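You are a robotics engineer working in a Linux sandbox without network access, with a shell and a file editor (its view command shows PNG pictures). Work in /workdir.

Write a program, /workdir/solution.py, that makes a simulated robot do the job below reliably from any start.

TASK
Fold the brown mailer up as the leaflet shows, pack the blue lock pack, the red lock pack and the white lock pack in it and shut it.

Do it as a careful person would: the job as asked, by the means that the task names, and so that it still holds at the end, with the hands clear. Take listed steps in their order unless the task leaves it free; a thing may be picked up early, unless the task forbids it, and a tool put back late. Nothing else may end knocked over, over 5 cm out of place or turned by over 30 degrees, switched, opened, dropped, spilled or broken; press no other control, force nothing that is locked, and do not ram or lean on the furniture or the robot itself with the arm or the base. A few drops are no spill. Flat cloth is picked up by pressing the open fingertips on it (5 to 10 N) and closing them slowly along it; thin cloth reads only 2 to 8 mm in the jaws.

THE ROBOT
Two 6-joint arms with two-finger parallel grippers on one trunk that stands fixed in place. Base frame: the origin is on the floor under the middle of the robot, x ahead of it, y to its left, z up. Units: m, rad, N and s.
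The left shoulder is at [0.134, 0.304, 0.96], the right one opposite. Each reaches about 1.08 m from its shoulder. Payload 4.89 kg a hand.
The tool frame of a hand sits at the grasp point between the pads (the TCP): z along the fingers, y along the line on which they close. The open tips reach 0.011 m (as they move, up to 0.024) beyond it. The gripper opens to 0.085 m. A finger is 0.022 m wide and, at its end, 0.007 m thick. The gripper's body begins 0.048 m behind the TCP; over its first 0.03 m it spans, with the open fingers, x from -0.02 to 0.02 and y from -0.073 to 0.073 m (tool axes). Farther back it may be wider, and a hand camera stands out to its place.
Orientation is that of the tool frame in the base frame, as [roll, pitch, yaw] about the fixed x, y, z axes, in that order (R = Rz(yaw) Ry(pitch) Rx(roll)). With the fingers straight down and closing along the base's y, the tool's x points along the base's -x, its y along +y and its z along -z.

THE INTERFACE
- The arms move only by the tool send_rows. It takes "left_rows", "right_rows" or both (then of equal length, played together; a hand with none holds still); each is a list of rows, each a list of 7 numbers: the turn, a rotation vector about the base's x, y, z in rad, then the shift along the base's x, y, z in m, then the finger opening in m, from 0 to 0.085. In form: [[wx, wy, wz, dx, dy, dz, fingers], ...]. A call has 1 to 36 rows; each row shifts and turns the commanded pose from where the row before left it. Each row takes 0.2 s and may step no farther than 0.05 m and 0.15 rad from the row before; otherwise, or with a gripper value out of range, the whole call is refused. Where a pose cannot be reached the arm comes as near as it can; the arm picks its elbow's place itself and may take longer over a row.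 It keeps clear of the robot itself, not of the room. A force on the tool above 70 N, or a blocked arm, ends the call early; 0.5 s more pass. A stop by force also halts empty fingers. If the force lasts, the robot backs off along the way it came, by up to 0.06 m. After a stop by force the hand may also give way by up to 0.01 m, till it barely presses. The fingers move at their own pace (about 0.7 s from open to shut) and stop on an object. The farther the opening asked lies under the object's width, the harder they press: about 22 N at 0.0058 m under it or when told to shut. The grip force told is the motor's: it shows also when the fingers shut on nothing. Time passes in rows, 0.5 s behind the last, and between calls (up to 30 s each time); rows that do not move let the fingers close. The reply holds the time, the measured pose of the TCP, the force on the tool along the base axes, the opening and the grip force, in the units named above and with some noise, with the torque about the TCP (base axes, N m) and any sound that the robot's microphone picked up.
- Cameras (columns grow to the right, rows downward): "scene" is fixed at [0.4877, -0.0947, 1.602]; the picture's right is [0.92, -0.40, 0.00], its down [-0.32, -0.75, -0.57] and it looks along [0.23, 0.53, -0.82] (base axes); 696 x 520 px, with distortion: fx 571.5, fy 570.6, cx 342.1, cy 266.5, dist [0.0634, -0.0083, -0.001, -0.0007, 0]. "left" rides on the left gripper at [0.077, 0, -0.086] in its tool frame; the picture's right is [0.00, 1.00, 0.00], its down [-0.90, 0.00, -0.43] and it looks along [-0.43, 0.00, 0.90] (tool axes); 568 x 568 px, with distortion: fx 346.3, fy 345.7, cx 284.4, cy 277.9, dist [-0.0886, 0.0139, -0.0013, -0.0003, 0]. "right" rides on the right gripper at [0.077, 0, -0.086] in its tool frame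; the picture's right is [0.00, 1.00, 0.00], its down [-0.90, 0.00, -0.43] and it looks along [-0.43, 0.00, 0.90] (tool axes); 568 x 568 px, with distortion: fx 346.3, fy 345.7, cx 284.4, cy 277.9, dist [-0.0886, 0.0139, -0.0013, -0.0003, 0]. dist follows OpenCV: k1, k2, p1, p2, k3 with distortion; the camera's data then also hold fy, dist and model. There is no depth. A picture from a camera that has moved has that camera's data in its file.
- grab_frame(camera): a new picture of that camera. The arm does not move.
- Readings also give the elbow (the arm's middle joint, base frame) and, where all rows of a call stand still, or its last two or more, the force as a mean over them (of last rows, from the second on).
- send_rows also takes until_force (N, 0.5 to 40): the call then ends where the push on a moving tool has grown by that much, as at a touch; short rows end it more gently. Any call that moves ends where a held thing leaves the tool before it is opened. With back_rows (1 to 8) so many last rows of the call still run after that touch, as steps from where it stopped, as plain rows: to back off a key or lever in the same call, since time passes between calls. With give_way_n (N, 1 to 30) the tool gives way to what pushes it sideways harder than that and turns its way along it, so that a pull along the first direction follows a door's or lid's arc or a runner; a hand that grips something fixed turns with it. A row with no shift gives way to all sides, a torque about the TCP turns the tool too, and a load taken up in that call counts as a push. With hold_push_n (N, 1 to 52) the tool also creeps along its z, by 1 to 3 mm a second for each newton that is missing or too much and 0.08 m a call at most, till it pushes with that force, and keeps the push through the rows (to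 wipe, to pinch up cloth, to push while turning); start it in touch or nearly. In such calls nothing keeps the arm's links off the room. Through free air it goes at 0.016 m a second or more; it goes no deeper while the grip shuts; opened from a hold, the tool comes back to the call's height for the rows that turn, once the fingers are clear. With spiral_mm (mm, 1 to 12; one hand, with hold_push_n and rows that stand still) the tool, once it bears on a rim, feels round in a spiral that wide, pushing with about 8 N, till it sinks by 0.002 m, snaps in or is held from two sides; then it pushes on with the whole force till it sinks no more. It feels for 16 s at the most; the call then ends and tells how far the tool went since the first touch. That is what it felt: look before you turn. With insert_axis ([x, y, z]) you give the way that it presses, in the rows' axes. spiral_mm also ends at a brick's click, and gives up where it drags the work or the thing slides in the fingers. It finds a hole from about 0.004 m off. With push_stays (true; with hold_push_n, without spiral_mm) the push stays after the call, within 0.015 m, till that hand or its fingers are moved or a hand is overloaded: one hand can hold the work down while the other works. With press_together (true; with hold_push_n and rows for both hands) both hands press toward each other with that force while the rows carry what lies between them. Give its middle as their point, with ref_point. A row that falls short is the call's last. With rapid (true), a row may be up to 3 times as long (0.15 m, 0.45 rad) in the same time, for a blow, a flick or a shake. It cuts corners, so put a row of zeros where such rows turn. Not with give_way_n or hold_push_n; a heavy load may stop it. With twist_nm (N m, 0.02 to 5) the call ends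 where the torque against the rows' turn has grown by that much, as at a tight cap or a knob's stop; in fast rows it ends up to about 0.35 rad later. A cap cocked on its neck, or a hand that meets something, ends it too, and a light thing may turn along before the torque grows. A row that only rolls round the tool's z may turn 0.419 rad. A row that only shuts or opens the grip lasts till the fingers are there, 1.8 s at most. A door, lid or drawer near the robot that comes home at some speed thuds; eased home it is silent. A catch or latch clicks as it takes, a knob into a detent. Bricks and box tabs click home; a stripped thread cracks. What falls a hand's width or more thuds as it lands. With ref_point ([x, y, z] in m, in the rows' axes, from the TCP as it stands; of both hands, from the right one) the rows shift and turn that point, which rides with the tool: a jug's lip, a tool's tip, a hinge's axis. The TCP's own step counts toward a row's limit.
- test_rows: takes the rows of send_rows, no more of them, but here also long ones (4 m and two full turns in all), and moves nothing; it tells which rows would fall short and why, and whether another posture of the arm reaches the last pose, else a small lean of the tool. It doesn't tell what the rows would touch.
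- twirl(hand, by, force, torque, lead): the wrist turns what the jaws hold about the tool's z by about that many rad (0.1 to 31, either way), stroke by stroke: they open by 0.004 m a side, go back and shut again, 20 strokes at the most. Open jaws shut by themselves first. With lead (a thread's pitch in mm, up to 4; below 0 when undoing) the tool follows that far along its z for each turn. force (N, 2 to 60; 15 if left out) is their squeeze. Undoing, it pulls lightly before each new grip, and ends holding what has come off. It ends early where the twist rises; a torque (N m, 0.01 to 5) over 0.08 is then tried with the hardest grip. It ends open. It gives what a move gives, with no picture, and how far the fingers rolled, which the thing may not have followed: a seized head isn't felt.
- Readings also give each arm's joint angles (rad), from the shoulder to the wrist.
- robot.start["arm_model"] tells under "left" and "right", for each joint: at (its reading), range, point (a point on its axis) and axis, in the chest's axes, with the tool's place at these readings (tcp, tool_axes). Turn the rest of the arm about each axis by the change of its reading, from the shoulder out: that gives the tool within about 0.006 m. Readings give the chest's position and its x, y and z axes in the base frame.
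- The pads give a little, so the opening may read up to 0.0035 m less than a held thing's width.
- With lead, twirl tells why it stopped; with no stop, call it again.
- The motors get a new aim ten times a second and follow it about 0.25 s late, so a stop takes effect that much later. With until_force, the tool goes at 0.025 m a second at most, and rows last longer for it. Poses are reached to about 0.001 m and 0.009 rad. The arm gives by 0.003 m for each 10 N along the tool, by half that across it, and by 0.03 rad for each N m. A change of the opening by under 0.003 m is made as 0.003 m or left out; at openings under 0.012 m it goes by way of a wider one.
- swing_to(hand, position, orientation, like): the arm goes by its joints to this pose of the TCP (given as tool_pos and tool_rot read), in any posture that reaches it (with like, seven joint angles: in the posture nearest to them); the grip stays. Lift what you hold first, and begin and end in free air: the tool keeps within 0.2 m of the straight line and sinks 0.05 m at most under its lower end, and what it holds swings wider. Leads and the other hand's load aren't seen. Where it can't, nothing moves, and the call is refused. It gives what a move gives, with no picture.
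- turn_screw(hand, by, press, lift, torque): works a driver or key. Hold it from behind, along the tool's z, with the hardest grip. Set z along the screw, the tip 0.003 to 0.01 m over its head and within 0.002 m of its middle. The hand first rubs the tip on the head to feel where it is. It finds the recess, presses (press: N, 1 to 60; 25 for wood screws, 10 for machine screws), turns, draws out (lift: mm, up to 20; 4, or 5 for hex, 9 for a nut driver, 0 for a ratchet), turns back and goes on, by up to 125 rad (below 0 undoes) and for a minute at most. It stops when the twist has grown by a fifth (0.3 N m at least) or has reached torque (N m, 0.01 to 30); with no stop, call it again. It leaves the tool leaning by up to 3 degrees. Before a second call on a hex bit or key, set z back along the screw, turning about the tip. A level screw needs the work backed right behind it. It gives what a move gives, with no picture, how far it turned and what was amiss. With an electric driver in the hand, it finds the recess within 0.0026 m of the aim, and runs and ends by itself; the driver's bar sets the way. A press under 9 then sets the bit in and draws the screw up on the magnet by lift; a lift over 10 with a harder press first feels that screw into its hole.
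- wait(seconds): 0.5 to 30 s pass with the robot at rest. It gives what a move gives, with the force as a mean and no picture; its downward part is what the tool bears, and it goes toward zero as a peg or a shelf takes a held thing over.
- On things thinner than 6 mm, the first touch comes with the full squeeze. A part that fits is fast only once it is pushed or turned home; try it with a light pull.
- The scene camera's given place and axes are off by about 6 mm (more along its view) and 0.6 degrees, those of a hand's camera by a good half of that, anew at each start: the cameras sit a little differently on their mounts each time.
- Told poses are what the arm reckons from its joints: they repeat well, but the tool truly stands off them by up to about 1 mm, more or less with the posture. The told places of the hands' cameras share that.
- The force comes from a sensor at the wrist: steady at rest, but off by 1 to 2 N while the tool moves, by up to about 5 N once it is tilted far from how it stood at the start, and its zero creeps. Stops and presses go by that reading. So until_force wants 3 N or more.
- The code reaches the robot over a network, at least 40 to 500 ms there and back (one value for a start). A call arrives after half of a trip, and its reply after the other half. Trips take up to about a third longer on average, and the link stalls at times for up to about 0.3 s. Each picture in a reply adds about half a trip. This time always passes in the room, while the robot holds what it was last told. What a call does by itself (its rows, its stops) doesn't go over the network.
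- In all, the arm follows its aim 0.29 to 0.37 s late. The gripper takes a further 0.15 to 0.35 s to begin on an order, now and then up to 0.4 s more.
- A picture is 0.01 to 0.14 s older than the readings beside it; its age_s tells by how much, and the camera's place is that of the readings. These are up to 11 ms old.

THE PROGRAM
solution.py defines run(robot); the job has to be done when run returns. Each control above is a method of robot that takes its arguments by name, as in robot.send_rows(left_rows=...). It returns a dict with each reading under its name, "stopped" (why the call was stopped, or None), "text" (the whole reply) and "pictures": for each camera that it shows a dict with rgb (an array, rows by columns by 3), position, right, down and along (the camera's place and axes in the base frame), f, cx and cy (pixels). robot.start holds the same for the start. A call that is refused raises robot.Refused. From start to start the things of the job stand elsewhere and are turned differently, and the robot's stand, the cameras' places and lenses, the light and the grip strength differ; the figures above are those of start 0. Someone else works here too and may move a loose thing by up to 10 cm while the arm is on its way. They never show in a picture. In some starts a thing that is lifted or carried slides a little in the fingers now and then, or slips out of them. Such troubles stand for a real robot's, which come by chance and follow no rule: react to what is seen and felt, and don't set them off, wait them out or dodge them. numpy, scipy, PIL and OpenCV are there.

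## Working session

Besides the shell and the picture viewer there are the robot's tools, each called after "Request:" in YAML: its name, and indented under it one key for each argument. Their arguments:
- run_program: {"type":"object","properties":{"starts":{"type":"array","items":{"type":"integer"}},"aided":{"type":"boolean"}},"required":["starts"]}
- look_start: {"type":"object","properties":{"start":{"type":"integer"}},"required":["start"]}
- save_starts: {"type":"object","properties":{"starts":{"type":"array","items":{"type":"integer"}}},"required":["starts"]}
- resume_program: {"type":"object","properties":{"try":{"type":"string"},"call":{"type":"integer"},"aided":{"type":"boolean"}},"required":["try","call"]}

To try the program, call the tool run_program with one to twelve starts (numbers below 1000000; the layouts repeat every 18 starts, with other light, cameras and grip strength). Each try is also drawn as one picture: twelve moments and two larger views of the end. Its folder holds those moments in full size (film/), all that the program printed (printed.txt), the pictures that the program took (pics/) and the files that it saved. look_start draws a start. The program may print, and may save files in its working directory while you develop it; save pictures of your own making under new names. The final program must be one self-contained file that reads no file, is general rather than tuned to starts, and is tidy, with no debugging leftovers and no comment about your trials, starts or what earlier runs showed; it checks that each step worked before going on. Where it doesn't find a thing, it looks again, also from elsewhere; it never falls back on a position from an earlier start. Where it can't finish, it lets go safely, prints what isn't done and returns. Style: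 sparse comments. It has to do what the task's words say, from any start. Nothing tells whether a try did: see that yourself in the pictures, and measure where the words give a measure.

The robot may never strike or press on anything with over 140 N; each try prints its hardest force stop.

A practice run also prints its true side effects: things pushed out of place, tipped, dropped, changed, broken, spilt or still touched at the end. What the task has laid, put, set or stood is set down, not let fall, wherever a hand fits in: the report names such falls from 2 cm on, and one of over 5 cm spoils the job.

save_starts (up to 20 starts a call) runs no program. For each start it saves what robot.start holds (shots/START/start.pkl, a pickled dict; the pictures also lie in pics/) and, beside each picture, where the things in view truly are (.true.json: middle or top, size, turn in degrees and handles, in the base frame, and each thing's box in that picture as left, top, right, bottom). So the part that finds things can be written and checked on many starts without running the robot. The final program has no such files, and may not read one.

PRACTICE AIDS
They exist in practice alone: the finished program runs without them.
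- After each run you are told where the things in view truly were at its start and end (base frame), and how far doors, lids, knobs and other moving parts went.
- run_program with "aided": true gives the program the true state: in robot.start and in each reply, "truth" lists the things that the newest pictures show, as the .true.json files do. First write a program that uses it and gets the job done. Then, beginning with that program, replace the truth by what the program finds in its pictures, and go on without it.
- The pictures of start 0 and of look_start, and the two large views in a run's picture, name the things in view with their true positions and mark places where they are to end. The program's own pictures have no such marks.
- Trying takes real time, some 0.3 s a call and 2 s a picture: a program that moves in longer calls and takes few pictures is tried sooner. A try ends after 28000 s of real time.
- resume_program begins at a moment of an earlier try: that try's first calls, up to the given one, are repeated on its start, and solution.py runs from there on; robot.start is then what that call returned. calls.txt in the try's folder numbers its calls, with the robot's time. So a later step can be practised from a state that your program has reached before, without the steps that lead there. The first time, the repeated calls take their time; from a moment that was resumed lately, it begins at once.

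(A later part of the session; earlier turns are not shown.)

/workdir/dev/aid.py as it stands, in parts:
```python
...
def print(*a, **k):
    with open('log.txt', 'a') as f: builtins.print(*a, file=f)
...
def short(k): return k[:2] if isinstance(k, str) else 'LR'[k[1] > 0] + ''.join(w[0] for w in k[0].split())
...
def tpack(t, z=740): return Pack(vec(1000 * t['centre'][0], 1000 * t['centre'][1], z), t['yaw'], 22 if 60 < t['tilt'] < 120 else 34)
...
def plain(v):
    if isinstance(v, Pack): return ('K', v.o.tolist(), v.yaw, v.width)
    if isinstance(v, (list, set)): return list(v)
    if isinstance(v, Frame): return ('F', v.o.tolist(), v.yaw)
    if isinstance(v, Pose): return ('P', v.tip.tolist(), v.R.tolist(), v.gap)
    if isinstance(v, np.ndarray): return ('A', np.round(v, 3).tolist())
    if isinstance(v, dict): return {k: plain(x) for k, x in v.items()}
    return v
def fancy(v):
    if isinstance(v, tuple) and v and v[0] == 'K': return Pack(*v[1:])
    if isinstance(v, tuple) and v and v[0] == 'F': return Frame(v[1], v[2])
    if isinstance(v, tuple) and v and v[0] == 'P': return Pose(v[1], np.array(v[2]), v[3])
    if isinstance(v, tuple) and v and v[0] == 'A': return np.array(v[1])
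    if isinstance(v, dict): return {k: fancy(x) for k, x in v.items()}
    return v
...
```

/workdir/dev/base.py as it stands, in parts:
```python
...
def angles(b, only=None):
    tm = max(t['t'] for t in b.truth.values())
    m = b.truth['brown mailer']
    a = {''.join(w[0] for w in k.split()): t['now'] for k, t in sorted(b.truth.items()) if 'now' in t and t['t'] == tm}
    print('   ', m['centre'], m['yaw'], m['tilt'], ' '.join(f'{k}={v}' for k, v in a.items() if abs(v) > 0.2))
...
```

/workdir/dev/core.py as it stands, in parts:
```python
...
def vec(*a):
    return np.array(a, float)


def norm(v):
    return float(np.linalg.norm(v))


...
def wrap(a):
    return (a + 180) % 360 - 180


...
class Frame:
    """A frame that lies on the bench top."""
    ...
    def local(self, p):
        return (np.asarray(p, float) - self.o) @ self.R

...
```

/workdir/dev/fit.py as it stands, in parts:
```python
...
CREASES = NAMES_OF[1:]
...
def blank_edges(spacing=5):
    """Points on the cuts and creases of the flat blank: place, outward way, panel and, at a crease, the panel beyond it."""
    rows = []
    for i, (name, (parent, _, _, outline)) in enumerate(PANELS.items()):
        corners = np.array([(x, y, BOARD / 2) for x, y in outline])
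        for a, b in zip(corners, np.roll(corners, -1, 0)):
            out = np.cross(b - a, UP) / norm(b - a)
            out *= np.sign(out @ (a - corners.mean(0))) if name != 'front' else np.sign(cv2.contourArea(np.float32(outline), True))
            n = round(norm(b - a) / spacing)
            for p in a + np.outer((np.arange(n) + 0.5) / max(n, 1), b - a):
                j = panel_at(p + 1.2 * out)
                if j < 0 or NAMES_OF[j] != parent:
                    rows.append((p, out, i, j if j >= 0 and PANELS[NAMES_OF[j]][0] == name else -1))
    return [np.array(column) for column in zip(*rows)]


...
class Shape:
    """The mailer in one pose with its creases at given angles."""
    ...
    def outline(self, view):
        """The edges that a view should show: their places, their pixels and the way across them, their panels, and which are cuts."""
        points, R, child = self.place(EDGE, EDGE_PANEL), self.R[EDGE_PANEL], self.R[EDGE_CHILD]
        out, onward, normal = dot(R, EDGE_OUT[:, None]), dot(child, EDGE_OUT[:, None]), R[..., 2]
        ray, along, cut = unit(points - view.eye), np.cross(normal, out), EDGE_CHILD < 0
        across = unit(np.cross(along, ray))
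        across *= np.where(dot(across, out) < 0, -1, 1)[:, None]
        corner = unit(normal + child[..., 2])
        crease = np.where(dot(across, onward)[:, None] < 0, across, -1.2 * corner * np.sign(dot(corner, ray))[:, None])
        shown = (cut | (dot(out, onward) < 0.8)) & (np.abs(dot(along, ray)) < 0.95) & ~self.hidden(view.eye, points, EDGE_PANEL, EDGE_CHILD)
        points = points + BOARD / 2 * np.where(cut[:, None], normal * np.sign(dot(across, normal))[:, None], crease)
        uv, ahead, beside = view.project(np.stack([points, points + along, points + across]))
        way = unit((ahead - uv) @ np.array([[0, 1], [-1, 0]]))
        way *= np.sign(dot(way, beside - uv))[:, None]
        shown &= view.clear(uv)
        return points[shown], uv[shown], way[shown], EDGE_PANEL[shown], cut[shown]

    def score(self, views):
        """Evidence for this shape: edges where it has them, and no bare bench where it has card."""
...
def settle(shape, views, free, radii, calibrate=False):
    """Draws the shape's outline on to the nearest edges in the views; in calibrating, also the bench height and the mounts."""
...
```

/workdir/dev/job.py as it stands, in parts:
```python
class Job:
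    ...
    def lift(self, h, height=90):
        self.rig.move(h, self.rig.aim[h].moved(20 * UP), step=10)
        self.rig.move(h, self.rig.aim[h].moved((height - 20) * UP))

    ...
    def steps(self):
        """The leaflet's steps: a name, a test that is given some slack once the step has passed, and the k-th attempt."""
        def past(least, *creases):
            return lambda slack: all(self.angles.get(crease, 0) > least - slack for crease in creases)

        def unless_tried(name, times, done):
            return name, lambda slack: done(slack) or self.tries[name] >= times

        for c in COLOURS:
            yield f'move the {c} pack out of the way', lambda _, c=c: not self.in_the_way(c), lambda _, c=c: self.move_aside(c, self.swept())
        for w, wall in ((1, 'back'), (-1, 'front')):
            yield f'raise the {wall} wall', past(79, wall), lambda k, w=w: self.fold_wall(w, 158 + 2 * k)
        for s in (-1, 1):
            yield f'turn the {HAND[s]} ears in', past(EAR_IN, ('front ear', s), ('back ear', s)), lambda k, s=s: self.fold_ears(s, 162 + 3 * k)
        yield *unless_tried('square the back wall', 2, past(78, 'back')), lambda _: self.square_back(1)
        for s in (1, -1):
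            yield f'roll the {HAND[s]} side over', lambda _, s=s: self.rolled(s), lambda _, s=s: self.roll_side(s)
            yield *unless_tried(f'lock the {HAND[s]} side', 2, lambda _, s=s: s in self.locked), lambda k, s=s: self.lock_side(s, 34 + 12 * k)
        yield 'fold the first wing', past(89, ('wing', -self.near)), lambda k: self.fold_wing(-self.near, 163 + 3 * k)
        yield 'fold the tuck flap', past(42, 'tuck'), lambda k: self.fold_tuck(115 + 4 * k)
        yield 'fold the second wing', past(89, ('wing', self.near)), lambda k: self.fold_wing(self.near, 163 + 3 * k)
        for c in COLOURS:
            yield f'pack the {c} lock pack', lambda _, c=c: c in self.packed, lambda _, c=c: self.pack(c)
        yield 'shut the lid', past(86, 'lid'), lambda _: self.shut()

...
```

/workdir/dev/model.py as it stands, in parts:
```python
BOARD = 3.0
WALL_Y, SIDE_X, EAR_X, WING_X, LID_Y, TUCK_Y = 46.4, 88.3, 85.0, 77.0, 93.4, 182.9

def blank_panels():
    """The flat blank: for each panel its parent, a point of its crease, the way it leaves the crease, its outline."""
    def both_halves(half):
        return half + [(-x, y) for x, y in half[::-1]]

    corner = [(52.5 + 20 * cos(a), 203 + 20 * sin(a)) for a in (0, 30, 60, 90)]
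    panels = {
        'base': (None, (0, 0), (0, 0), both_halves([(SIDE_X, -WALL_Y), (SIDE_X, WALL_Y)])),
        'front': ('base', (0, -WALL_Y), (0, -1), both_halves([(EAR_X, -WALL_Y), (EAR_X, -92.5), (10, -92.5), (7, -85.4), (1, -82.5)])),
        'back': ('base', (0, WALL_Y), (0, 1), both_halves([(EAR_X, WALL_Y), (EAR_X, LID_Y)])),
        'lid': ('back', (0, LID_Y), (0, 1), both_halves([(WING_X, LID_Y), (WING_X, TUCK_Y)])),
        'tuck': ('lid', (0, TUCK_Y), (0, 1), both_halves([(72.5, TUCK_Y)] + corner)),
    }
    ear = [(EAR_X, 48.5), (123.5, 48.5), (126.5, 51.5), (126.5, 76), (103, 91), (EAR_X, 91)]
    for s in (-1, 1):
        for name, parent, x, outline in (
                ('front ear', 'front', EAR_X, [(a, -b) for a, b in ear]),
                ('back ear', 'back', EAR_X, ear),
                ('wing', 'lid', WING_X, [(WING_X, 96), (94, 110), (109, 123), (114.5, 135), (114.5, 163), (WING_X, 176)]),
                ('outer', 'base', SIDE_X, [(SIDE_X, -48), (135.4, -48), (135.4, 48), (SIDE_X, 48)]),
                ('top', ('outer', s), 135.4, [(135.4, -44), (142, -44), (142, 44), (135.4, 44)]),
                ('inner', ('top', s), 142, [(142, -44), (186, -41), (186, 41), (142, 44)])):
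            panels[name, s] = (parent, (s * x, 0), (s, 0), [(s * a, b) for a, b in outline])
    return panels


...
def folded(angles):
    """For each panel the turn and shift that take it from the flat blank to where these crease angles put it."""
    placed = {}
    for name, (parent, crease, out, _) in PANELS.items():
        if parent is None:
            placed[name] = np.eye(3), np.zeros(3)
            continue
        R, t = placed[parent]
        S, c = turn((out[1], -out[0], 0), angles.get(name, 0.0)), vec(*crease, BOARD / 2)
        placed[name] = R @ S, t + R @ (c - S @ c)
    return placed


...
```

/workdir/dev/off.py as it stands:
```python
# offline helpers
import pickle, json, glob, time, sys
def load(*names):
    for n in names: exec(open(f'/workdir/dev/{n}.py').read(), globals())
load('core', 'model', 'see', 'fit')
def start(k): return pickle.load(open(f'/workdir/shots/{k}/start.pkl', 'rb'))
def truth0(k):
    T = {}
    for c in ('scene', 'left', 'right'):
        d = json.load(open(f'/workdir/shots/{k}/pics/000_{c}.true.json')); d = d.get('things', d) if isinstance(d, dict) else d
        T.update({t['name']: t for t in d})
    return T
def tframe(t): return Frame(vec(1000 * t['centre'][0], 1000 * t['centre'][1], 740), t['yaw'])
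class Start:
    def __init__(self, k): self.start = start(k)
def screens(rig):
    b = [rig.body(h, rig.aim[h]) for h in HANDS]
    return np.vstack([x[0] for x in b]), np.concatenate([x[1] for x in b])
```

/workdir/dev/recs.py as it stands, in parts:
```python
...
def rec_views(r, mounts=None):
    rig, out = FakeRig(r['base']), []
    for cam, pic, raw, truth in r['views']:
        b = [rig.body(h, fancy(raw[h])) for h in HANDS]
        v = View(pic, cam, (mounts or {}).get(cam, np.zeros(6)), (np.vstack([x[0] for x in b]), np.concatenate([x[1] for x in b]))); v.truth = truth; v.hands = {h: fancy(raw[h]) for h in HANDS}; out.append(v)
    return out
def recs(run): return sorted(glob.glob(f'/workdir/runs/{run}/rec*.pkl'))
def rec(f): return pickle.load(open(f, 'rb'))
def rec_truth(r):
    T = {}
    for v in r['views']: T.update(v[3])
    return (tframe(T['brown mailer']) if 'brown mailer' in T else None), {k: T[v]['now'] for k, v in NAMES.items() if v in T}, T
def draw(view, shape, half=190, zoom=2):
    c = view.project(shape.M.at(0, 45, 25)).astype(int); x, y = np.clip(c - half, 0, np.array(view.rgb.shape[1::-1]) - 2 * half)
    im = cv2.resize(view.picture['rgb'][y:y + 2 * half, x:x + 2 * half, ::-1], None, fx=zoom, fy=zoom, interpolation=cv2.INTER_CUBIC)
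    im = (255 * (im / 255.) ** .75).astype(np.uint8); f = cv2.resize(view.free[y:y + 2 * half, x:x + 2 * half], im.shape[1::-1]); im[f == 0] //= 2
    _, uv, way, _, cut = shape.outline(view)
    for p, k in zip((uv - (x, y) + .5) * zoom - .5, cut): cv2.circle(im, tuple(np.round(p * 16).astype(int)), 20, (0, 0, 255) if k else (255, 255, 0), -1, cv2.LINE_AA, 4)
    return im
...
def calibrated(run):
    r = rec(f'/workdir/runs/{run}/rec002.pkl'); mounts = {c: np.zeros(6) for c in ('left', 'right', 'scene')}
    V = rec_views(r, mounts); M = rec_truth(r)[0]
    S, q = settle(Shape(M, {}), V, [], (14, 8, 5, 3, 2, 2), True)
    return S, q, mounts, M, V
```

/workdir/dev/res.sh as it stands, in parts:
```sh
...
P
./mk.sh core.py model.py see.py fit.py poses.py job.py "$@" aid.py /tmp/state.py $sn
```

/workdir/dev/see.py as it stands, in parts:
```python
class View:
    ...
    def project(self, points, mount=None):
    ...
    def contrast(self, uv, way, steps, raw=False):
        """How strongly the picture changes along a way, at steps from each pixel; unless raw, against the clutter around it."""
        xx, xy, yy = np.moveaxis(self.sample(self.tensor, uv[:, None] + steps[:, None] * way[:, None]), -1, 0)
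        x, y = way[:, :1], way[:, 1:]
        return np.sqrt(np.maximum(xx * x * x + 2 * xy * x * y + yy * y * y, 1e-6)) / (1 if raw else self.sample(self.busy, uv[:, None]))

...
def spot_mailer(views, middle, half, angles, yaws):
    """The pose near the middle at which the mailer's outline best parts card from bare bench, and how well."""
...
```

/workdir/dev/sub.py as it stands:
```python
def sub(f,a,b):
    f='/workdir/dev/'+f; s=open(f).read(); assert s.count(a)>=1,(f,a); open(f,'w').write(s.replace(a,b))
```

View /workdir/dev/m0.png

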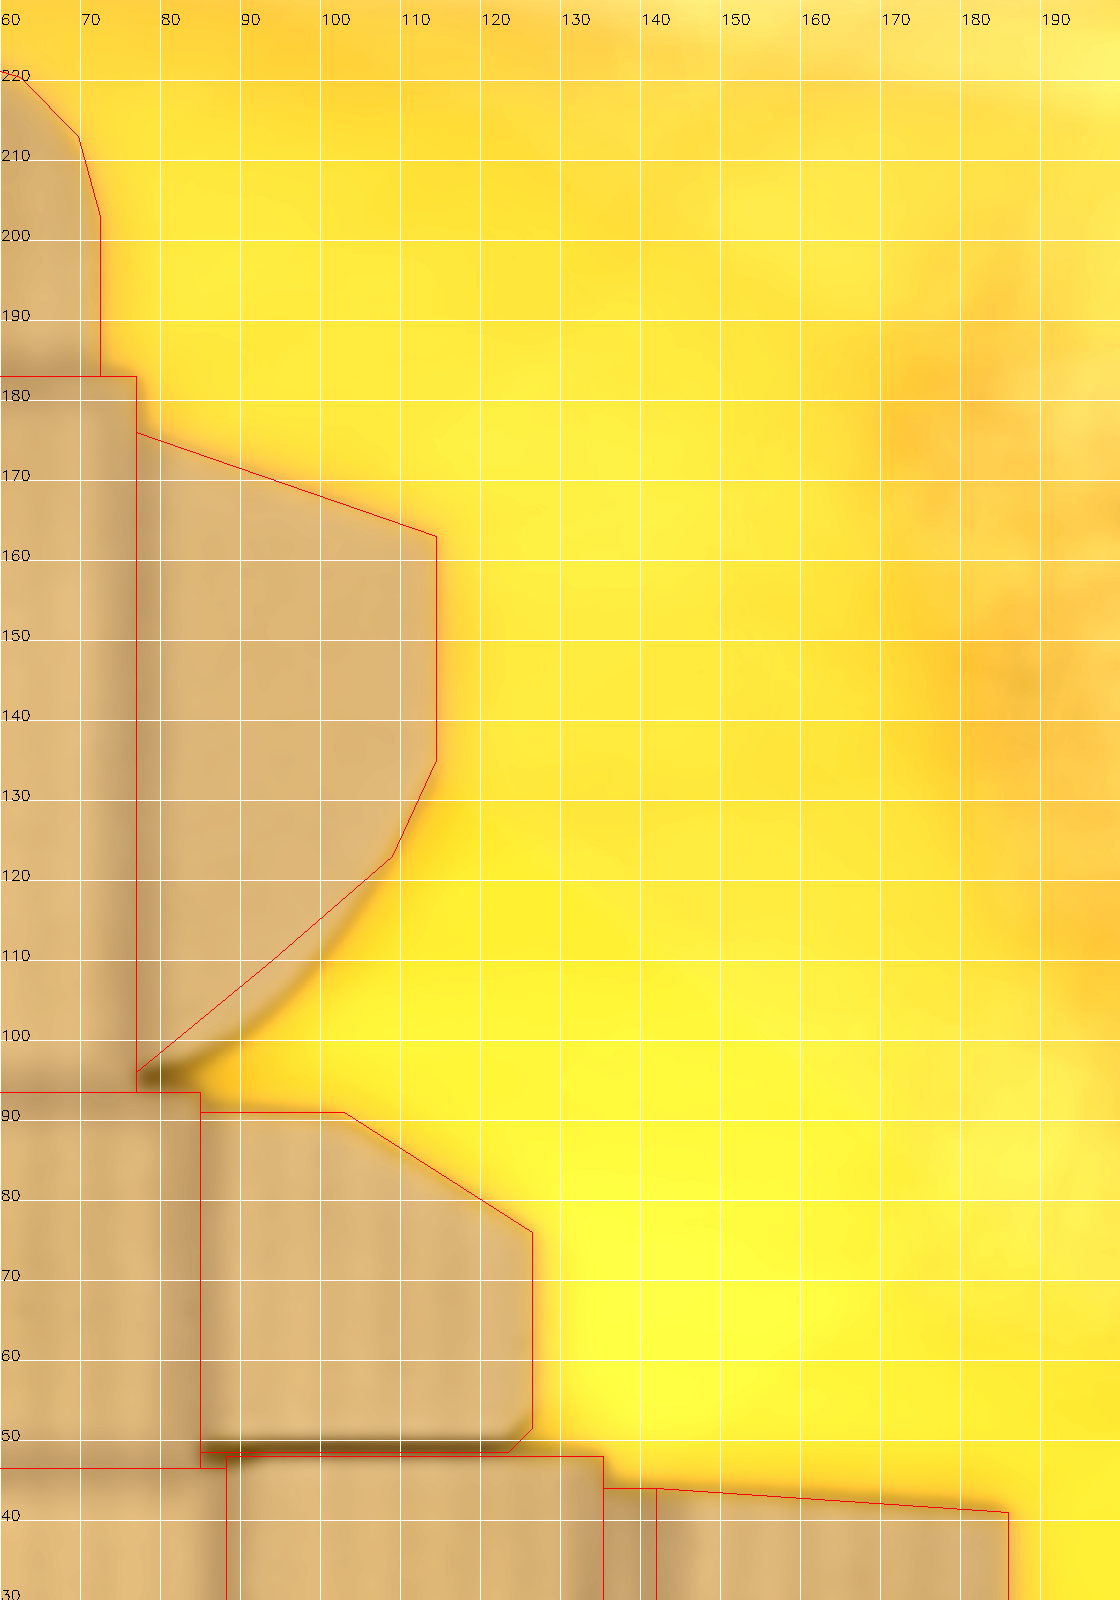

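```bash
cd /workdir/dev; python3 - <<'E'
from sub import sub
sub('model.py', "[(WING_X, 96), (94, 110), (109, 123), (114.5, 135), (114.5, 163), (WING_X, 176)]", "[(WING_X, 96), (89, 100), (100, 110), (108, 122), (114.5, 136), (114.5, 163), (WING_X, 176)]")
E
cat > v4.py <<'E'
exec(open('/workdir/dev/recs.py').read())
MO={}
for run in sorted(d.split('/')[-1] for d in glob.glob('/workdir/runs/0[34]*') if os.path.exists(d+'/rec002.pkl') and rec(d+'/rec002.pkl')['kind']=='calibrate'):
    S,q,mo,M,V=calibrated(run); MO[run]=(mo,S.M.o[2]); print(run, round(q,2), np.round(M.local(S.M.o),1), round(wrap(S.M.yaw-M.yaw),1))
pickle.dump(MO,open('mounts.pkl','wb'))
r = rec('/workdir/runs/038_start40/rec033.pkl'); M,a,T=rec_truth(r); V=rec_views(r, MO['038_start40'][0])[:2]; A={**fancy(r['state']['angles']),**a}
t=time.time()
for i in range(100): Shape(M,A).score(V)
print((time.time()-t)*10,'ms', len(EDGE), len(FACE))
import cProfile; cProfile.run('for i in range(100): Shape(M,A).score(V)', sort='tottime')
E
sed -i 's/^import pickle, json, glob, time, sys/import pickle, json, glob, time, sys, os/' off.py; python3 v4.py | head -50
```

```text
035_start1 0.94 [ 0.5  0.6 -0.4] -0.2
035_start11 0.92 [-0.3  0.4  0.3] -0.5
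035_start4 0.91 [-1.  -0.  -0.4] -0.4
035_start6 0.95 [0.3 0.6 1.8] -0.5
036_start20 0.95 [-0.3 -0.6  0.6] 0.1
036_start21 0.95 [0.3 0.2 0.9] 0.4
036_start22 0.95 [0.6 0.6 0.3] -0.1
036_start25 0.95 [-0.1 -0.2  0.3] -0.4
036_start28 0.93 [ 0.4 -0.1  1.1] 0.4
036_start29 0.9 [0.6 0.9 0.3] -0.7
036_start30 0.95 [ 0.  -0.5  0.7] 0.5
036_start31 0.94 [-0.2 -1.1  0.8] -0.1
036_start32 0.95 [-0.5 -0.2  1. ] 0.4
036_start34 0.95 [0.4 0.5 1. ] -0.3
038_start38 0.95 [ 0.  -0.3  0.9] -0.2
038_start39 0.93 [ 0.4 -0.3  1. ] 0.4
038_start40 0.93 [ 0.3 -0.5 -0.2] -0.2
038_start41 0.94 [ 0.9 -0.9  0.3] 0.3
038_start43 0.95 [-0.4 -0.9  0.5] -0.3
038_start47 0.93 [ 0.6 -0.2 -0.2] -0.2
038_start50 0.95 [-0.1  0.5  0. ] 0.2
038_start52 0.94 [-1.1 -0.3 -0.3] -0.3
3.93479585647583 ms 650 451
         146503 function calls in 0.328 seconds

   Ordered by: internal time

   ncalls  tottime  percall  cumtime  percall filename:lineno(function)
      200    0.043    0.000    0.047    0.000 <string>:18(panel_at)
      200    0.041    0.000    0.094    0.000 <string>:60(hidden)
      400    0.027    0.000    0.053    0.000 <string>:28(project)
      200    0.025    0.000    0.219    0.001 <string>:69(outline)
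      600    0.021    0.000    0.021    0.000 {remap}
     2400    0.017    0.000    0.017    0.000 {built-in method numpy._core._multiarray_umath.c_einsum}
      800    0.014    0.000    0.038    0.000 numeric.py:1556(cross)
     1400    0.014    0.000    0.014    0.000 {method 'reduce' of 'numpy.ufunc' objects}
      200    0.011    0.000    0.033    0.000 <string>:45(contrast)
      100    0.010    0.000    0.029    0.000 <string>:36(folded)
     5200    0.009    0.000    0.014    0.000 numeric.py:1420(normalize_axis_tuple)
     1600    0.008    0.000    0.016    0.000 <string>:64(turn)
      400    0.006    0.000    0.011    0.000 <string>:40(clear)
     1600    0.006    0.000    0.006    0.000 _methods.py:98(_clip)
     2600    0.006    0.000    0.023    0.000 numeric.py:1482(moveaxis)
      400    0.006    0.000    0.011    0.000 <string>:57(place)
      800    0.005    0.000    0.018    0.000 <string>:36(unit)
      100    0.005    0.000    0.296    0.003 <string>:86(score)
     2800    0.004    0.000    0.004    0.000 {method 'astype' of 'numpy.ndarray' objects}
      800    0.004    0.000    0.013    0.000 _linalg.py:2623(norm)
      600    0.004    0.000    0.004    0.000 shape_base.py:380(stack)
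     2400    0.004    0.000    0.023    0.000 <string>:32(dot)
```

```bash
cd /workdir/dev; cat >> fit.py <<'E'


SIDE_FORMS = [(a, 0, 0) for a in range(-10, 101, 10)] + [(a, b, c) for a in range(30, 91, 10) for b, c in ((20, 20), (35, 40), (48, 62), (62, 85))] \
    + [(90, 76, 102), (90, 94, 85)]


def crease_trials(angles):
    """Sets of other angles to try, crease by crease from the base outwards; what is folded away out of sight is left alone."""
    def each(crease, low, high):
        return [{crease: a} for a in range(low, high, 4)]

    yield [{'back': a, 'lid': b} for a in range(0, 105, 4) for b in {angles.get('lid', 0), -20 * a / 90}]
    yield each('front', 0, 112)
    yield [{'lid': a, 'tuck': b} for a in range(-60, 96, 3) for b in {angles.get('tuck', 0), 90 * (angles.get('tuck', 0) > 20)}]
    for s in (-1, 1):
        yield [dict(zip((('outer', s), ('top', s), ('inner', s)), form)) for form in SIDE_FORMS]
        if angles.get(('inner', s), 0) < 75:
            yield each(('front ear', s), -44, 124)
            yield each(('back ear', s), -44, 124)
        yield each(('wing', s), -8, 124)
    yield each('tuck', -60, 128)


def refold(shape, views):
    """Changes each crease where the views clearly speak for it."""
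    score = shape.score(views)
    for trials in crease_trials(shape.angles):
        shapes = [Shape(shape.M, {**shape.angles, **trial}) for trial in trials]
        scores = [other.score(views) for other in shapes]
        if max(scores) > score + 4:
            shape, score = shapes[np.argmax(scores)], max(scores)
    return shape


def track(views, guesses, half, turn_by):
    """The shape that fits the views best, searched for round the guesses, and how well it fits."""
    shapes = []
    for guess in guesses:
        spotted = spot_mailer(views, guess.M.o, half, guess.angles, guess.M.yaw + np.arange(-turn_by, turn_by + 1, 4))[1]
        shapes += [settle(Shape(M, guess.angles), views, [], (14, 8, 5, 3))[0] for M in (guess.M, spotted)]
    shape = max(shapes, key=lambda s: s.score(views))
    for _ in range(2):
        shape, quality = settle(refold(shape, views), views, CREASES, (6, 4, 3, 2, 2))
    return shape, quality
E
cat > v5.py <<'E'
exec(open('/workdir/dev/recs.py').read())
from multiprocessing import Pool
cv2.setNumThreads(1)
MO = pickle.load(open('mounts.pkl','rb'))
ALL = {**{r: r for r in MO}, '040_start43': '038_start43', '041_start43': '038_start43', **{f'04{i}_start39': '038_start39' for i in range(2,7)}, '037_start29': '036_start29'}
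def cases(run):
    mo, z = MO[ALL[run]]; before = None
    for f in recs(run):
        r = rec(f)
        if r['kind'] != 'follow': continue
        M, a, T = rec_truth(r); st = fancy(r['state']); lift = lambda F: Frame(vec(*F.o[:2], z), F.yaw)
        guess = Shape(lift(st['M']), dict(st['angles']))
        if M is None: M = st['M']
        yield f, r, rec_views(r, mo)[:2], [guess] + ([before] if before else []), M, a
        before = Shape(lift(M), {**st['angles'], **a})
def one(run):
    out = []
    for f, r, V, G, M, a in cases(run):
        t = time.time(); S, q = track(V, G, 45, 16); t = time.time() - t
        out.append(dict(run=run, n=int(f[-7:-4]), label=r['label'], d=M.local(S.M.o)[:2], yaw=wrap(S.M.yaw - M.yaw), err={k: S.angles.get(k, 0) - v for k, v in a.items()}, true=a, q=q, score=S.score(V), ts=Shape(Frame(vec(*M.o[:2], S.M.o[2]), M.yaw), {**G[0].angles, **a}).score(V), t=t, S=(plain(S.M), S.angles)))
    return out
def line(o): return f"{o['run']} {o['n']} {o['label']}: d{np.round(o['d'],1)} {o['yaw']:.1f} q{o['q']:.2f} s{o['score']:.0f}/{o['ts']:.0f} " + ' '.join(f"{short(k)}={o['true'][k]:.0f}{v:+.0f}" for k, v in o['err'].items() if abs(v) > (3.5 if k in ('front','back','lid') else 7))
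if __name__ == '__main__':
    runs = [r for r in ALL if any(r.startswith(a) for a in sys.argv[1:]) and os.path.isdir('/workdir/runs/' + r)]
    with Pool(2) as p: R = sum(p.map(one, runs, 1), [])
    pickle.dump(R, open('v5.pkl', 'wb'))
    for o in R:
        if norm(o['d']) > 2.5 or abs(o['yaw']) > 1.3 or '=' in line(o) or o['q'] < .6: print(line(o))
    print(len(R), 'time', np.mean([o['t'] for o in R]), 'q', np.percentile([o['q'] for o in R], [0, 5, 50]))
E
export OMP_NUM_THREADS=1 OPENBLAS_NUM_THREADS=1; time python3 v5.py 038_start40 038_start38 038_start39 038_start47
```

```text
038_start38 5 move_aside white: d[-0.3 -0.6] -0.2 q0.94 s581/575 fr=0-4
038_start38 13 fold_wall 1 158: d[-0.   0.3] -0.3 q0.84 s455/454 li=-21-4
038_start38 15 fold_wall -1 158: d[-105.7  137.8] 13.5 q0.16 s-356/-363 fr=0-4 ba=45-41 li=-20+5 tu=1-37 Lbe=-11-23 Lo=-2+33 Lt=-0+22 Li=-0+22 Rbe=-5-36 Rw=0+115
038_start38 28 roll_side 1: d[-333.5  220.5] 136.1 q0.19 s-246/-107 
038_start39 22 roll_side 1: d[-0.6  0.6] 0.2 q0.76 s489/464 Rbe=89+13 Rt=70+23 Ri=108-21
038_start39 24 lock_side 1 24: d[-0.6  0.5] 0.2 q0.81 s485/461 Rt=70-24 Ri=107+16
038_start39 26 lock_side 1 32: d[-0.7  0.5] 0.2 q0.79 s492/472 Rbe=89-7 Rt=70-22 Ri=107+15
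038_start39 28 lock_side 1 40: d[-0.6  0.9] 0.2 q0.80 s492/470 Rt=71-17 Ri=106+11
038_start39 30 lock_side 1 48: d[-0.9 -0.2] 0.3 q0.79 s485/443 Rt=71-25 Ri=106+18
038_start40 20 roll_side 1: d[-0.7  0.1] -0.3 q0.82 s505/504 Rt=74-18 Ri=104+11
038_start40 22 lock_side 1 24: d[0.5 1.2] -0.1 q0.78 s500/458 Rfe=89+10 Rt=94-39 Ri=85+29
038_start40 24 roll_side -1: d[0.  0.8] -0.2 q0.83 s453/429 tu=-1-7 Lt=77-24 Li=102+17 Rt=94-44 Ri=85+33
038_start40 26 lock_side -1 24: d[0.8 1.1] -0.2 q0.81 s452/401 Rt=94-39 Ri=85+29
038_start40 27 carry: d[1.5 1. ] 0.1 q0.76 s438/402 Rfe=89-16 Rt=94+8 Ri=85-10
038_start40 29 fold_wing 1 163: d[1.1 1.4] 0.2 q0.78 s463/405 Lt=95+10 Li=84-9 Rt=94+9 Ri=85-11
038_start40 31 fold_tuck 115: d[1.1 1.4] 0.2 q0.73 s456/426 ba=89+4 li=-23-7 Rfe=89-17 Rt=94+9 Ri=85-12
038_start40 33 fold_wing -1 163: d[1.  0.5] 0.1 q0.80 s485/459 li=-24-5 Lt=95+9 Li=84-8 Rfe=89-9 Rt=94+8 Ri=85-10
038_start40 35 pack blue: d[1.1 0.4] 0.0 q0.78 s486/459 li=-24-5 Lt=95+7 Rt=94+8 Ri=85-11
038_start40 39 pack blue: d[0.9 0.4] 0.0 q0.79 s485/458 li=-24-4 Lt=94+9 Li=85-8 Rfe=89-15 Rt=94+9 Ri=85-12
038_start40 43 pack red: d[-0.7  0.4] -0.0 q0.75 s519/447 li=-24-4 Li=85+8 Rt=94+11 Ri=85-11
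038_start40 45 pack white: d[-0.8  0.4] -0.1 q0.76 s519/445 li=-24-4 Li=85+8 Rt=94+12 Ri=85-12
038_start40 49 pack white: d[0.5 0.4] 0.0 q0.72 s518/458 li=-24-5 Li=85+8 Rfe=89-16 Rt=94+9 Ri=85-10
038_start40 51 shut: d[  0.5 -34.9] 5.6 q0.27 s-164/396 fr=90-73 ba=90+15 li=12-47 tu=93+34 Rw=93-37 Rt=94-46 Ri=85-23
038_start40 52 carry: d[0.9 1.2] 0.2 q0.78 s460/449 Lt=94+8 Rt=94-45 Ri=85+43
038_start40 54 shut: d[0.2 1.2] 0.4 q0.69 s355/351 Lt=94-9 Li=85+18
038_start47 13 fold_wall 1 158: d[-0.7 -0.4] -0.4 q0.85 s358/357 Lfe=-0+7
038_start47 15 fold_wall -1 158: d[ 0.1 -0.4] 0.5 q0.83 s475/463 Rw=0+8
038_start47 23 roll_side 1: d[ 0.9 -0.1] 0.3 q0.77 s491/486 Rfe=89+9 Rt=76-27 Ri=102+17
038_start47 25 lock_side 1 24: d[0.8 0.3] 0.4 q0.77 s483/463 Rfe=89+11 Rt=94+8 Ri=85-9
038_start47 26 carry: d[ 0.6 -0. ] 0.6 q0.79 s488/444 Rt=94-39 Ri=85+29
038_start47 28 roll_side -1: d[-0.   0.3] 0.1 q0.83 s448/432 Lt=76-24 Li=103+16 Rfe=89+12 Ri=85-8
038_start47 30 lock_side -1 24: d[0.9 0. ] 0.1 q0.81 s436/418 Lt=95-43 Li=84+33
038_start47 31 carry: d[0.8 0.1] 0.7 q0.75 s411/405 Rt=94-34 Ri=85+24
038_start47 33 fold_wing -1 163: d[0.1 0.1] 0.3 q0.78 s418/417 Rt=94-42 Ri=85+31
038_start47 35 fold_tuck 115: d[ 0.4 -0.6] 0.8 q0.71 s418/387 Rfe=89-11 Rt=94-36 Ri=85+26
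038_start47 37 fold_wing 1 163: d[-0.2  0.2] -0.1 q0.73 s427/418 Rt=94-39 Ri=85+30
038_start47 41 pack blue: d[-0.3  0.1] -0.1 q0.73 s425/427 Rfe=89-13 Rt=94-8
038_start47 45 pack red: d[-0.2  0.3] -0.1 q0.72 s446/415 Lt=94+11 Rfe=89-13 Rt=94-29 Ri=85+21
038_start47 49 pack white: d[0.3 0.3] -0.1 q0.73 s436/420 Lt=94+11 Rfe=89-14 Rt=94+8
038_start47 51 shut: d[-0.5  0. ] 0.1 q0.74 s391/282 li=92-6 Lw=95+18 Lt=94+11
76 time 3.5320193547951546 q [0.15679443 0.68729435 0.79386829]
real	2m24.064s
user	3m37.219s
sys	0m1.027s
```

```bash
cd /workdir/dev; cat > v6.py <<'E'
exec(open('/workdir/dev/v5.py').read().split("if __name__")[0])
run=sys.argv[1]; ims=[]
R={(o['run'],o['n']):o for o in pickle.load(open('v5.pkl','rb'))}
for f, r, V, G, M, a in cases(run):
    n=int(f[-7:-4])
    if str(n) in sys.argv[3:]:
        if sys.argv[2]=='t': S=settle(Shape(Frame(vec(*M.o[:2],G[0].M.o[2]),M.yaw),{**G[0].angles,**a}),V,[],(3,2,2))[0]
        else: S=Shape(fancy(R[run,n]['S'][0]),R[run,n]['S'][1])
        ims.append(np.hstack([draw(v,S,150,3) for v in V]))
cv2.imwrite('m0.png',np.vstack(ims))
E
python3 v6.py 038_start40 t 31
```

```text
(no output)
```

View /workdir/dev/m0.png

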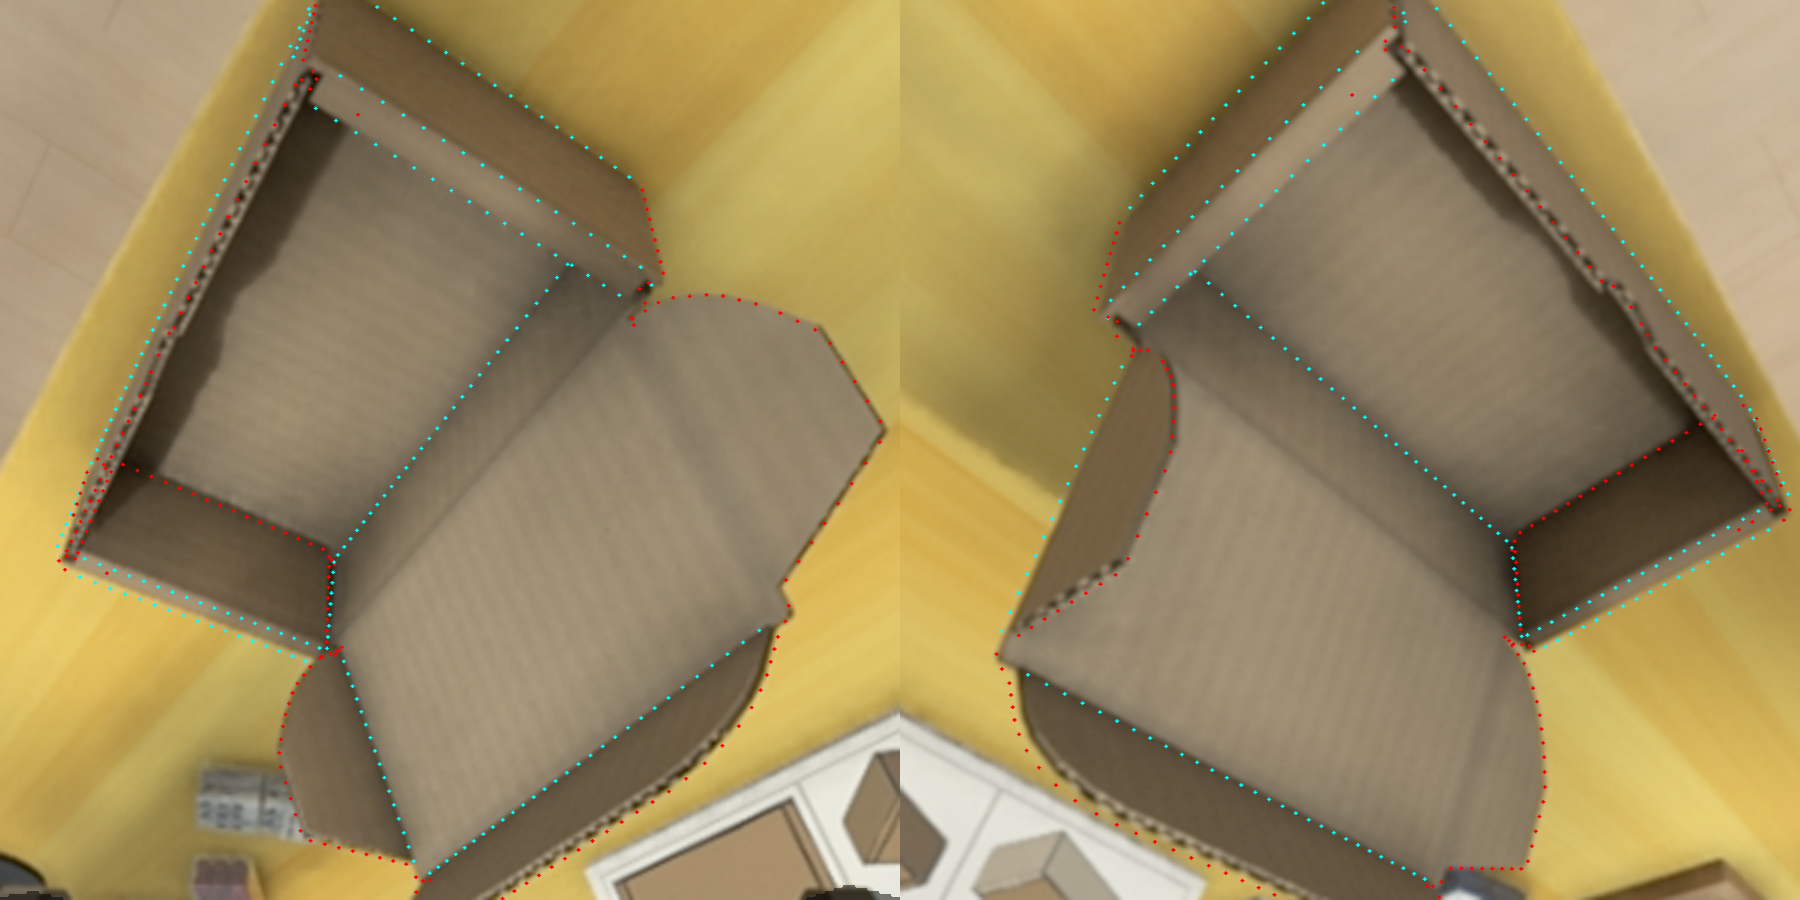

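```bash
cd /workdir/dev; cat > v7.py <<'E'
exec(open('/workdir/dev/v5.py').read().split("if __name__")[0])
data=[]
for run in ['038_start40','038_start47','038_start41','038_start52','036_start20','036_start34','035_start4']:
    C=[c for c in cases(run) if c[5].get('back',c[3][0].angles.get('back',0))>60 and len(c[5])>6]
    for f, r, V, G, M, a in C[::3]:
        A={**G[0].angles,**a}; S,q=settle(Shape(Frame(vec(*M.o[:2],G[0].M.o[2]),M.yaw),A),V,[],(3,2,2))
        if q>.6: data.append((V,S.M,A))
print(len(data))
msrc=open('model.py').read(); fsrc=open('fit.py').read()
msrc=msrc.replace("vec(*crease, BOARD / 2)","vec(*crease, P['hz'])").replace("46.4, 88.3, 85.0, 77.0, 93.4, 182.9","P['wy'],P['sx'],P['ex'],P['wx'],P['ly'],P['ty']").replace('135.4',"P['o']").replace('142',"P['t']").replace('186',"P['i']").replace('-92.5',"-P['f']").replace("203 + 20","P['tk'] + 20")
fsrc=fsrc.replace("points + BOARD / 2 * np.where(cut","points + P['T'] / 2 * np.where(cut").replace("-1.2 * corner","-P['c'] * corner").replace("np.array([(x, y, BOARD / 2) for x, y in outline])","np.array([(x, y, P['mid']) for x, y in outline])")
P=dict(hz=1.5,T=3.,mid=1.5,c=1.2,wy=46.4,sx=88.3,ex=85.,wx=77.,ly=93.4,ty=182.9,o=135.4,t=142.,i=186.,f=92.5,tk=203.)
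def ev(Q):
    globals()['P']=Q; exec(msrc,globals()); exec(fsrc,globals()); tot=0
    for V,M,A in data:
        S,q=settle(Shape(M,A),V,[],(2,))
        for v in V:
            _,uv,way,_,cut=S.outline(v); tot+=np.clip(np.log(v.contrast(uv,way,vec(-.3,.3)).max(1)),-.7,1.3)@np.where(cut,1,.6)
    return tot/len(data)
best=dict(P); b=ev(best); print(b)
for step in (.6,.3,.3):
    for k in best:
        for sg in (1,-1):
            ok=False
            while True:
                Q={**best,k:best[k]+sg*step}; e=ev(Q)
                if e>b+.3: best,b,ok=Q,e,True
                else: break
            if ok: break
    print(round(b,1),{k:round(v,1) for k,v in best.items()},flush=True)
E
export OMP_NUM_THREADS=1 OPENBLAS_NUM_THREADS=1; time python3 v7.py
```

```text
33
499.13781103209243
525.9 {'hz': 0.9, 'T': 2.4, 'mid': 1.5, 'c': 1.8, 'wy': 46.4, 'sx': 87.7, 'ex': 85.0, 'wx': 77.0, 'ly': 94.0, 'ty': 183.5, 'o': 135.4, 't': 142.0, 'i': 187.2, 'f': 94.3, 'tk': 203.0}
527.9 {'hz': 0.9, 'T': 2.4, 'mid': 1.2, 'c': 2.4, 'wy': 46.4, 'sx': 87.7, 'ex': 85.0, 'wx': 77.0, 'ly': 94.0, 'ty': 183.5, 'o': 135.4, 't': 142.0, 'i': 187.2, 'f': 94.3, 'tk': 203.0}
529.7 {'hz': 0.6, 'T': 2.4, 'mid': 1.2, 'c': 2.4, 'wy': 46.4, 'sx': 87.7, 'ex': 85.3, 'wx': 77.0, 'ly': 94.0, 'ty': 183.5, 'o': 135.4, 't': 142.0, 'i': 187.2, 'f': 94.3, 'tk': 203.0}
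real	0m52.310s
user	0m40.228s
sys	0m2.426s
```

```bash
cd /workdir/dev; cat > v8.py <<'E'
src=open('/workdir/dev/v7.py').read(); exec(src[:src.index('def ev(Q)')].replace('C[::3]','C[::1]').replace('data.append((V,S.M,A))','data.append((V,S.M,A,a,M))'))
def bias(Q):
    globals()['P']=Q; exec(msrc,globals()); exec(fsrc,globals()); E={}
    for V,M,A,a,Mt in data:
        free=[c for c in CREASES if not (isinstance(c,tuple) and (c[0]=='top' or 'ear' in c[0] and A.get(('inner',c[1]),0)>75))]
        S,q=settle(Shape(M,A),V,free,(4,3,2,2))
        for k,v in a.items():
            if abs(v)>5 and k in free: E.setdefault(k if isinstance(k,str) else k[0],[]).append(S.angles[k]-v)
        d=Mt.local(S.M.o); E.setdefault('x',[]).append(d[0]); E.setdefault('y',[]).append(d[1]); E.setdefault('yaw',[]).append(wrap(S.M.yaw-Mt.yaw)); E.setdefault('q',[]).append(100*q)
    print(' '.join(f'{k}:{np.mean(v):.1f}±{np.std(v):.1f}' for k,v in E.items()),flush=True)
B=dict(P); bias(B)
for ch in (dict(hz=.9),dict(T=2.4),dict(hz=.9,T=2.4),dict(hz=.9,T=2.4,sx=87.7,ly=94,ty=183.5,c=1.8),dict(hz=.9,T=2.4,sx=87.7,ly=94,ty=183.5,c=1.8,f=94),dict(hz=.9,T=2.4,mid=1.2,sx=87.7,ly=94,ty=183.5,c=1.2,f=93.5),dict(hz=.6,T=2.4,mid=1.2,sx=87.7,ly=94,ty=183.5,c=2.4,f=94.3)):
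    print(ch); bias({**B,**ch})
E
export OMP_NUM_THREADS=1 OPENBLAS_NUM_THREADS=1; time python3 v8.py
```

```text
92
back:1.3±0.9 lid:-1.9±1.2 back ear:-0.5±1.1 x:0.3±0.8 y:0.1±0.6 yaw:0.0±0.3 q:80.1±3.4 front:-0.4±1.2 front ear:-0.7±1.1 outer:1.1±1.0 inner:-1.2±2.6 wing:1.6±2.9 tuck:2.5±1.5
{'hz': 0.9}
back:0.1±0.9 lid:-0.4±1.1 back ear:-1.1±1.1 x:0.2±0.6 y:0.1±0.6 yaw:0.0±0.3 q:81.6±2.9 front:-0.6±0.7 front ear:-1.6±1.1 outer:0.4±0.7 inner:-1.7±2.2 wing:0.6±3.5 tuck:0.5±1.8
{'T': 2.4}
back:1.0±0.8 lid:-1.4±1.1 back ear:-0.2±1.0 x:0.2±0.6 y:0.0±0.5 yaw:0.0±0.3 q:82.3±3.9 front:0.0±1.2 front ear:-0.9±0.8 outer:1.0±0.8 inner:-1.7±2.4 wing:1.6±2.8 tuck:1.7±1.4
{'hz': 0.9, 'T': 2.4}
back:-0.1±0.8 lid:-0.1±0.9 back ear:-1.0±0.8 x:0.2±0.6 y:0.0±0.5 yaw:0.0±0.3 q:83.4±3.1 front:-0.5±1.1 front ear:-1.8±0.8 outer:0.3±0.6 inner:-2.0±2.4 wing:0.6±3.4 tuck:-0.2±1.9
{'hz': 0.9, 'T': 2.4, 'sx': 87.7, 'ly': 94, 'ty': 183.5, 'c': 1.8}
back:-0.1±0.8 lid:-0.1±1.0 back ear:-1.0±0.8 x:0.2±0.6 y:0.1±0.5 yaw:0.0±0.3 q:84.2±3.4 front:-0.5±1.1 front ear:-1.8±0.8 outer:-0.2±0.5 inner:-2.0±2.5 wing:0.4±3.0 tuck:0.6±1.9
{'hz': 0.9, 'T': 2.4, 'sx': 87.7, 'ly': 94, 'ty': 183.5, 'c': 1.8, 'f': 94}
back:0.1±0.7 lid:-0.2±0.9 back ear:-0.9±0.9 x:0.2±0.6 y:0.2±0.5 yaw:0.0±0.3 q:83.9±3.5 front:-0.4±0.8 front ear:-1.7±0.8 outer:-0.2±0.5 inner:-2.1±2.3 wing:0.4±3.0 tuck:0.4±2.1
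{'hz': 0.9, 'T': 2.4, 'mid': 1.2, 'sx': 87.7, 'ly': 94, 'ty': 183.5, 'c': 1.2, 'f': 93.5}
back:0.2±0.8 lid:-0.3±1.0 back ear:-0.4±0.8 x:0.2±0.6 y:0.2±0.5 yaw:0.0±0.3 q:83.7±3.4 front:-0.5±1.2 front ear:-1.3±0.8 outer:0.1±0.6 inner:-1.6±2.4 wing:1.0±3.1 tuck:1.0±1.7
{'hz': 0.6, 'T': 2.4, 'mid': 1.2, 'sx': 87.7, 'ly': 94, 'ty': 183.5, 'c': 2.4, 'f': 94.3}
back:-0.3±0.7 lid:0.3±0.9 back ear:-0.8±0.9 x:0.2±0.6 y:0.2±0.5 yaw:0.0±0.3 q:84.4±3.7 front:-0.5±0.8 front ear:-1.7±0.8 outer:-0.3±0.6 inner:-1.7±2.5 wing:0.5±3.1 tuck:0.1±2.0
real	0m44.489s
user	0m37.560s
sys	0m3.645s
```

```bash
cd /workdir/dev; python3 - <<'E'
from sub import sub
sub('model.py', "vec(*crease, BOARD / 2)", "vec(*crease, 0.9)")
sub('fit.py', "points + BOARD / 2 * np.where(cut", "points + 1.2 * np.where(cut")
E
cat > v9.py <<'E'
exec(open('/workdir/dev/v5.py').read().split("if __name__")[0])
names=Counter()
for k in range(18):
    names.update(truth0(k).keys())
print({k:v for k,v in names.items() if 'mailer' not in k})
ims=[]
for run in RUNS:
    for f in recs(run):
        r=rec(f)
        if r['kind'] in sys.argv[1:]:
            v=rec_views(r,MO[run][0])[0]; t=v.truth.get(r['colour']+' lock pack')
            im=v.picture['rgb'][...,::-1].copy()
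            if t:
                P=tpack(t); c=1000*np.array(t['centre'])
                for p in v.project(np.array([c+P.R@vec(17*a,33*b,11*d) for a in (-1,1) for b in (-1,1) for d in (-1,1)])): cv2.circle(im,tuple(p.astype(int)),2,(0,0,255),-1)
            cv2.putText(im,run+' '+f[-7:-4]+' '+r['colour'],(5,150),0,.7,(255,255,255),2)
            ims.append(im[120:,70:-70])
print(len(ims)); ims=ims[::max(1,len(ims)//12)][:12]; ims += [0*ims[0]]*(-len(ims)%4)
cv2.imwrite('m0.png', np.vstack([np.hstack(ims[i:i+4]) for i in range(0,len(ims),4)]))
E
python3 v9.py pack
```

```text
{'blue lock pack': 18, 'red lock pack': 18, 'white lock pack': 18, 'black rotor': 16, 'round metal liner': 12, 'white baffle ring': 14, 'clear drum': 9, 'pivot pin': 4, 'steel press lever': 3, 'red lever ball': 2, 'black thumb nut': 2, 'flat tooling block': 2}
57
```

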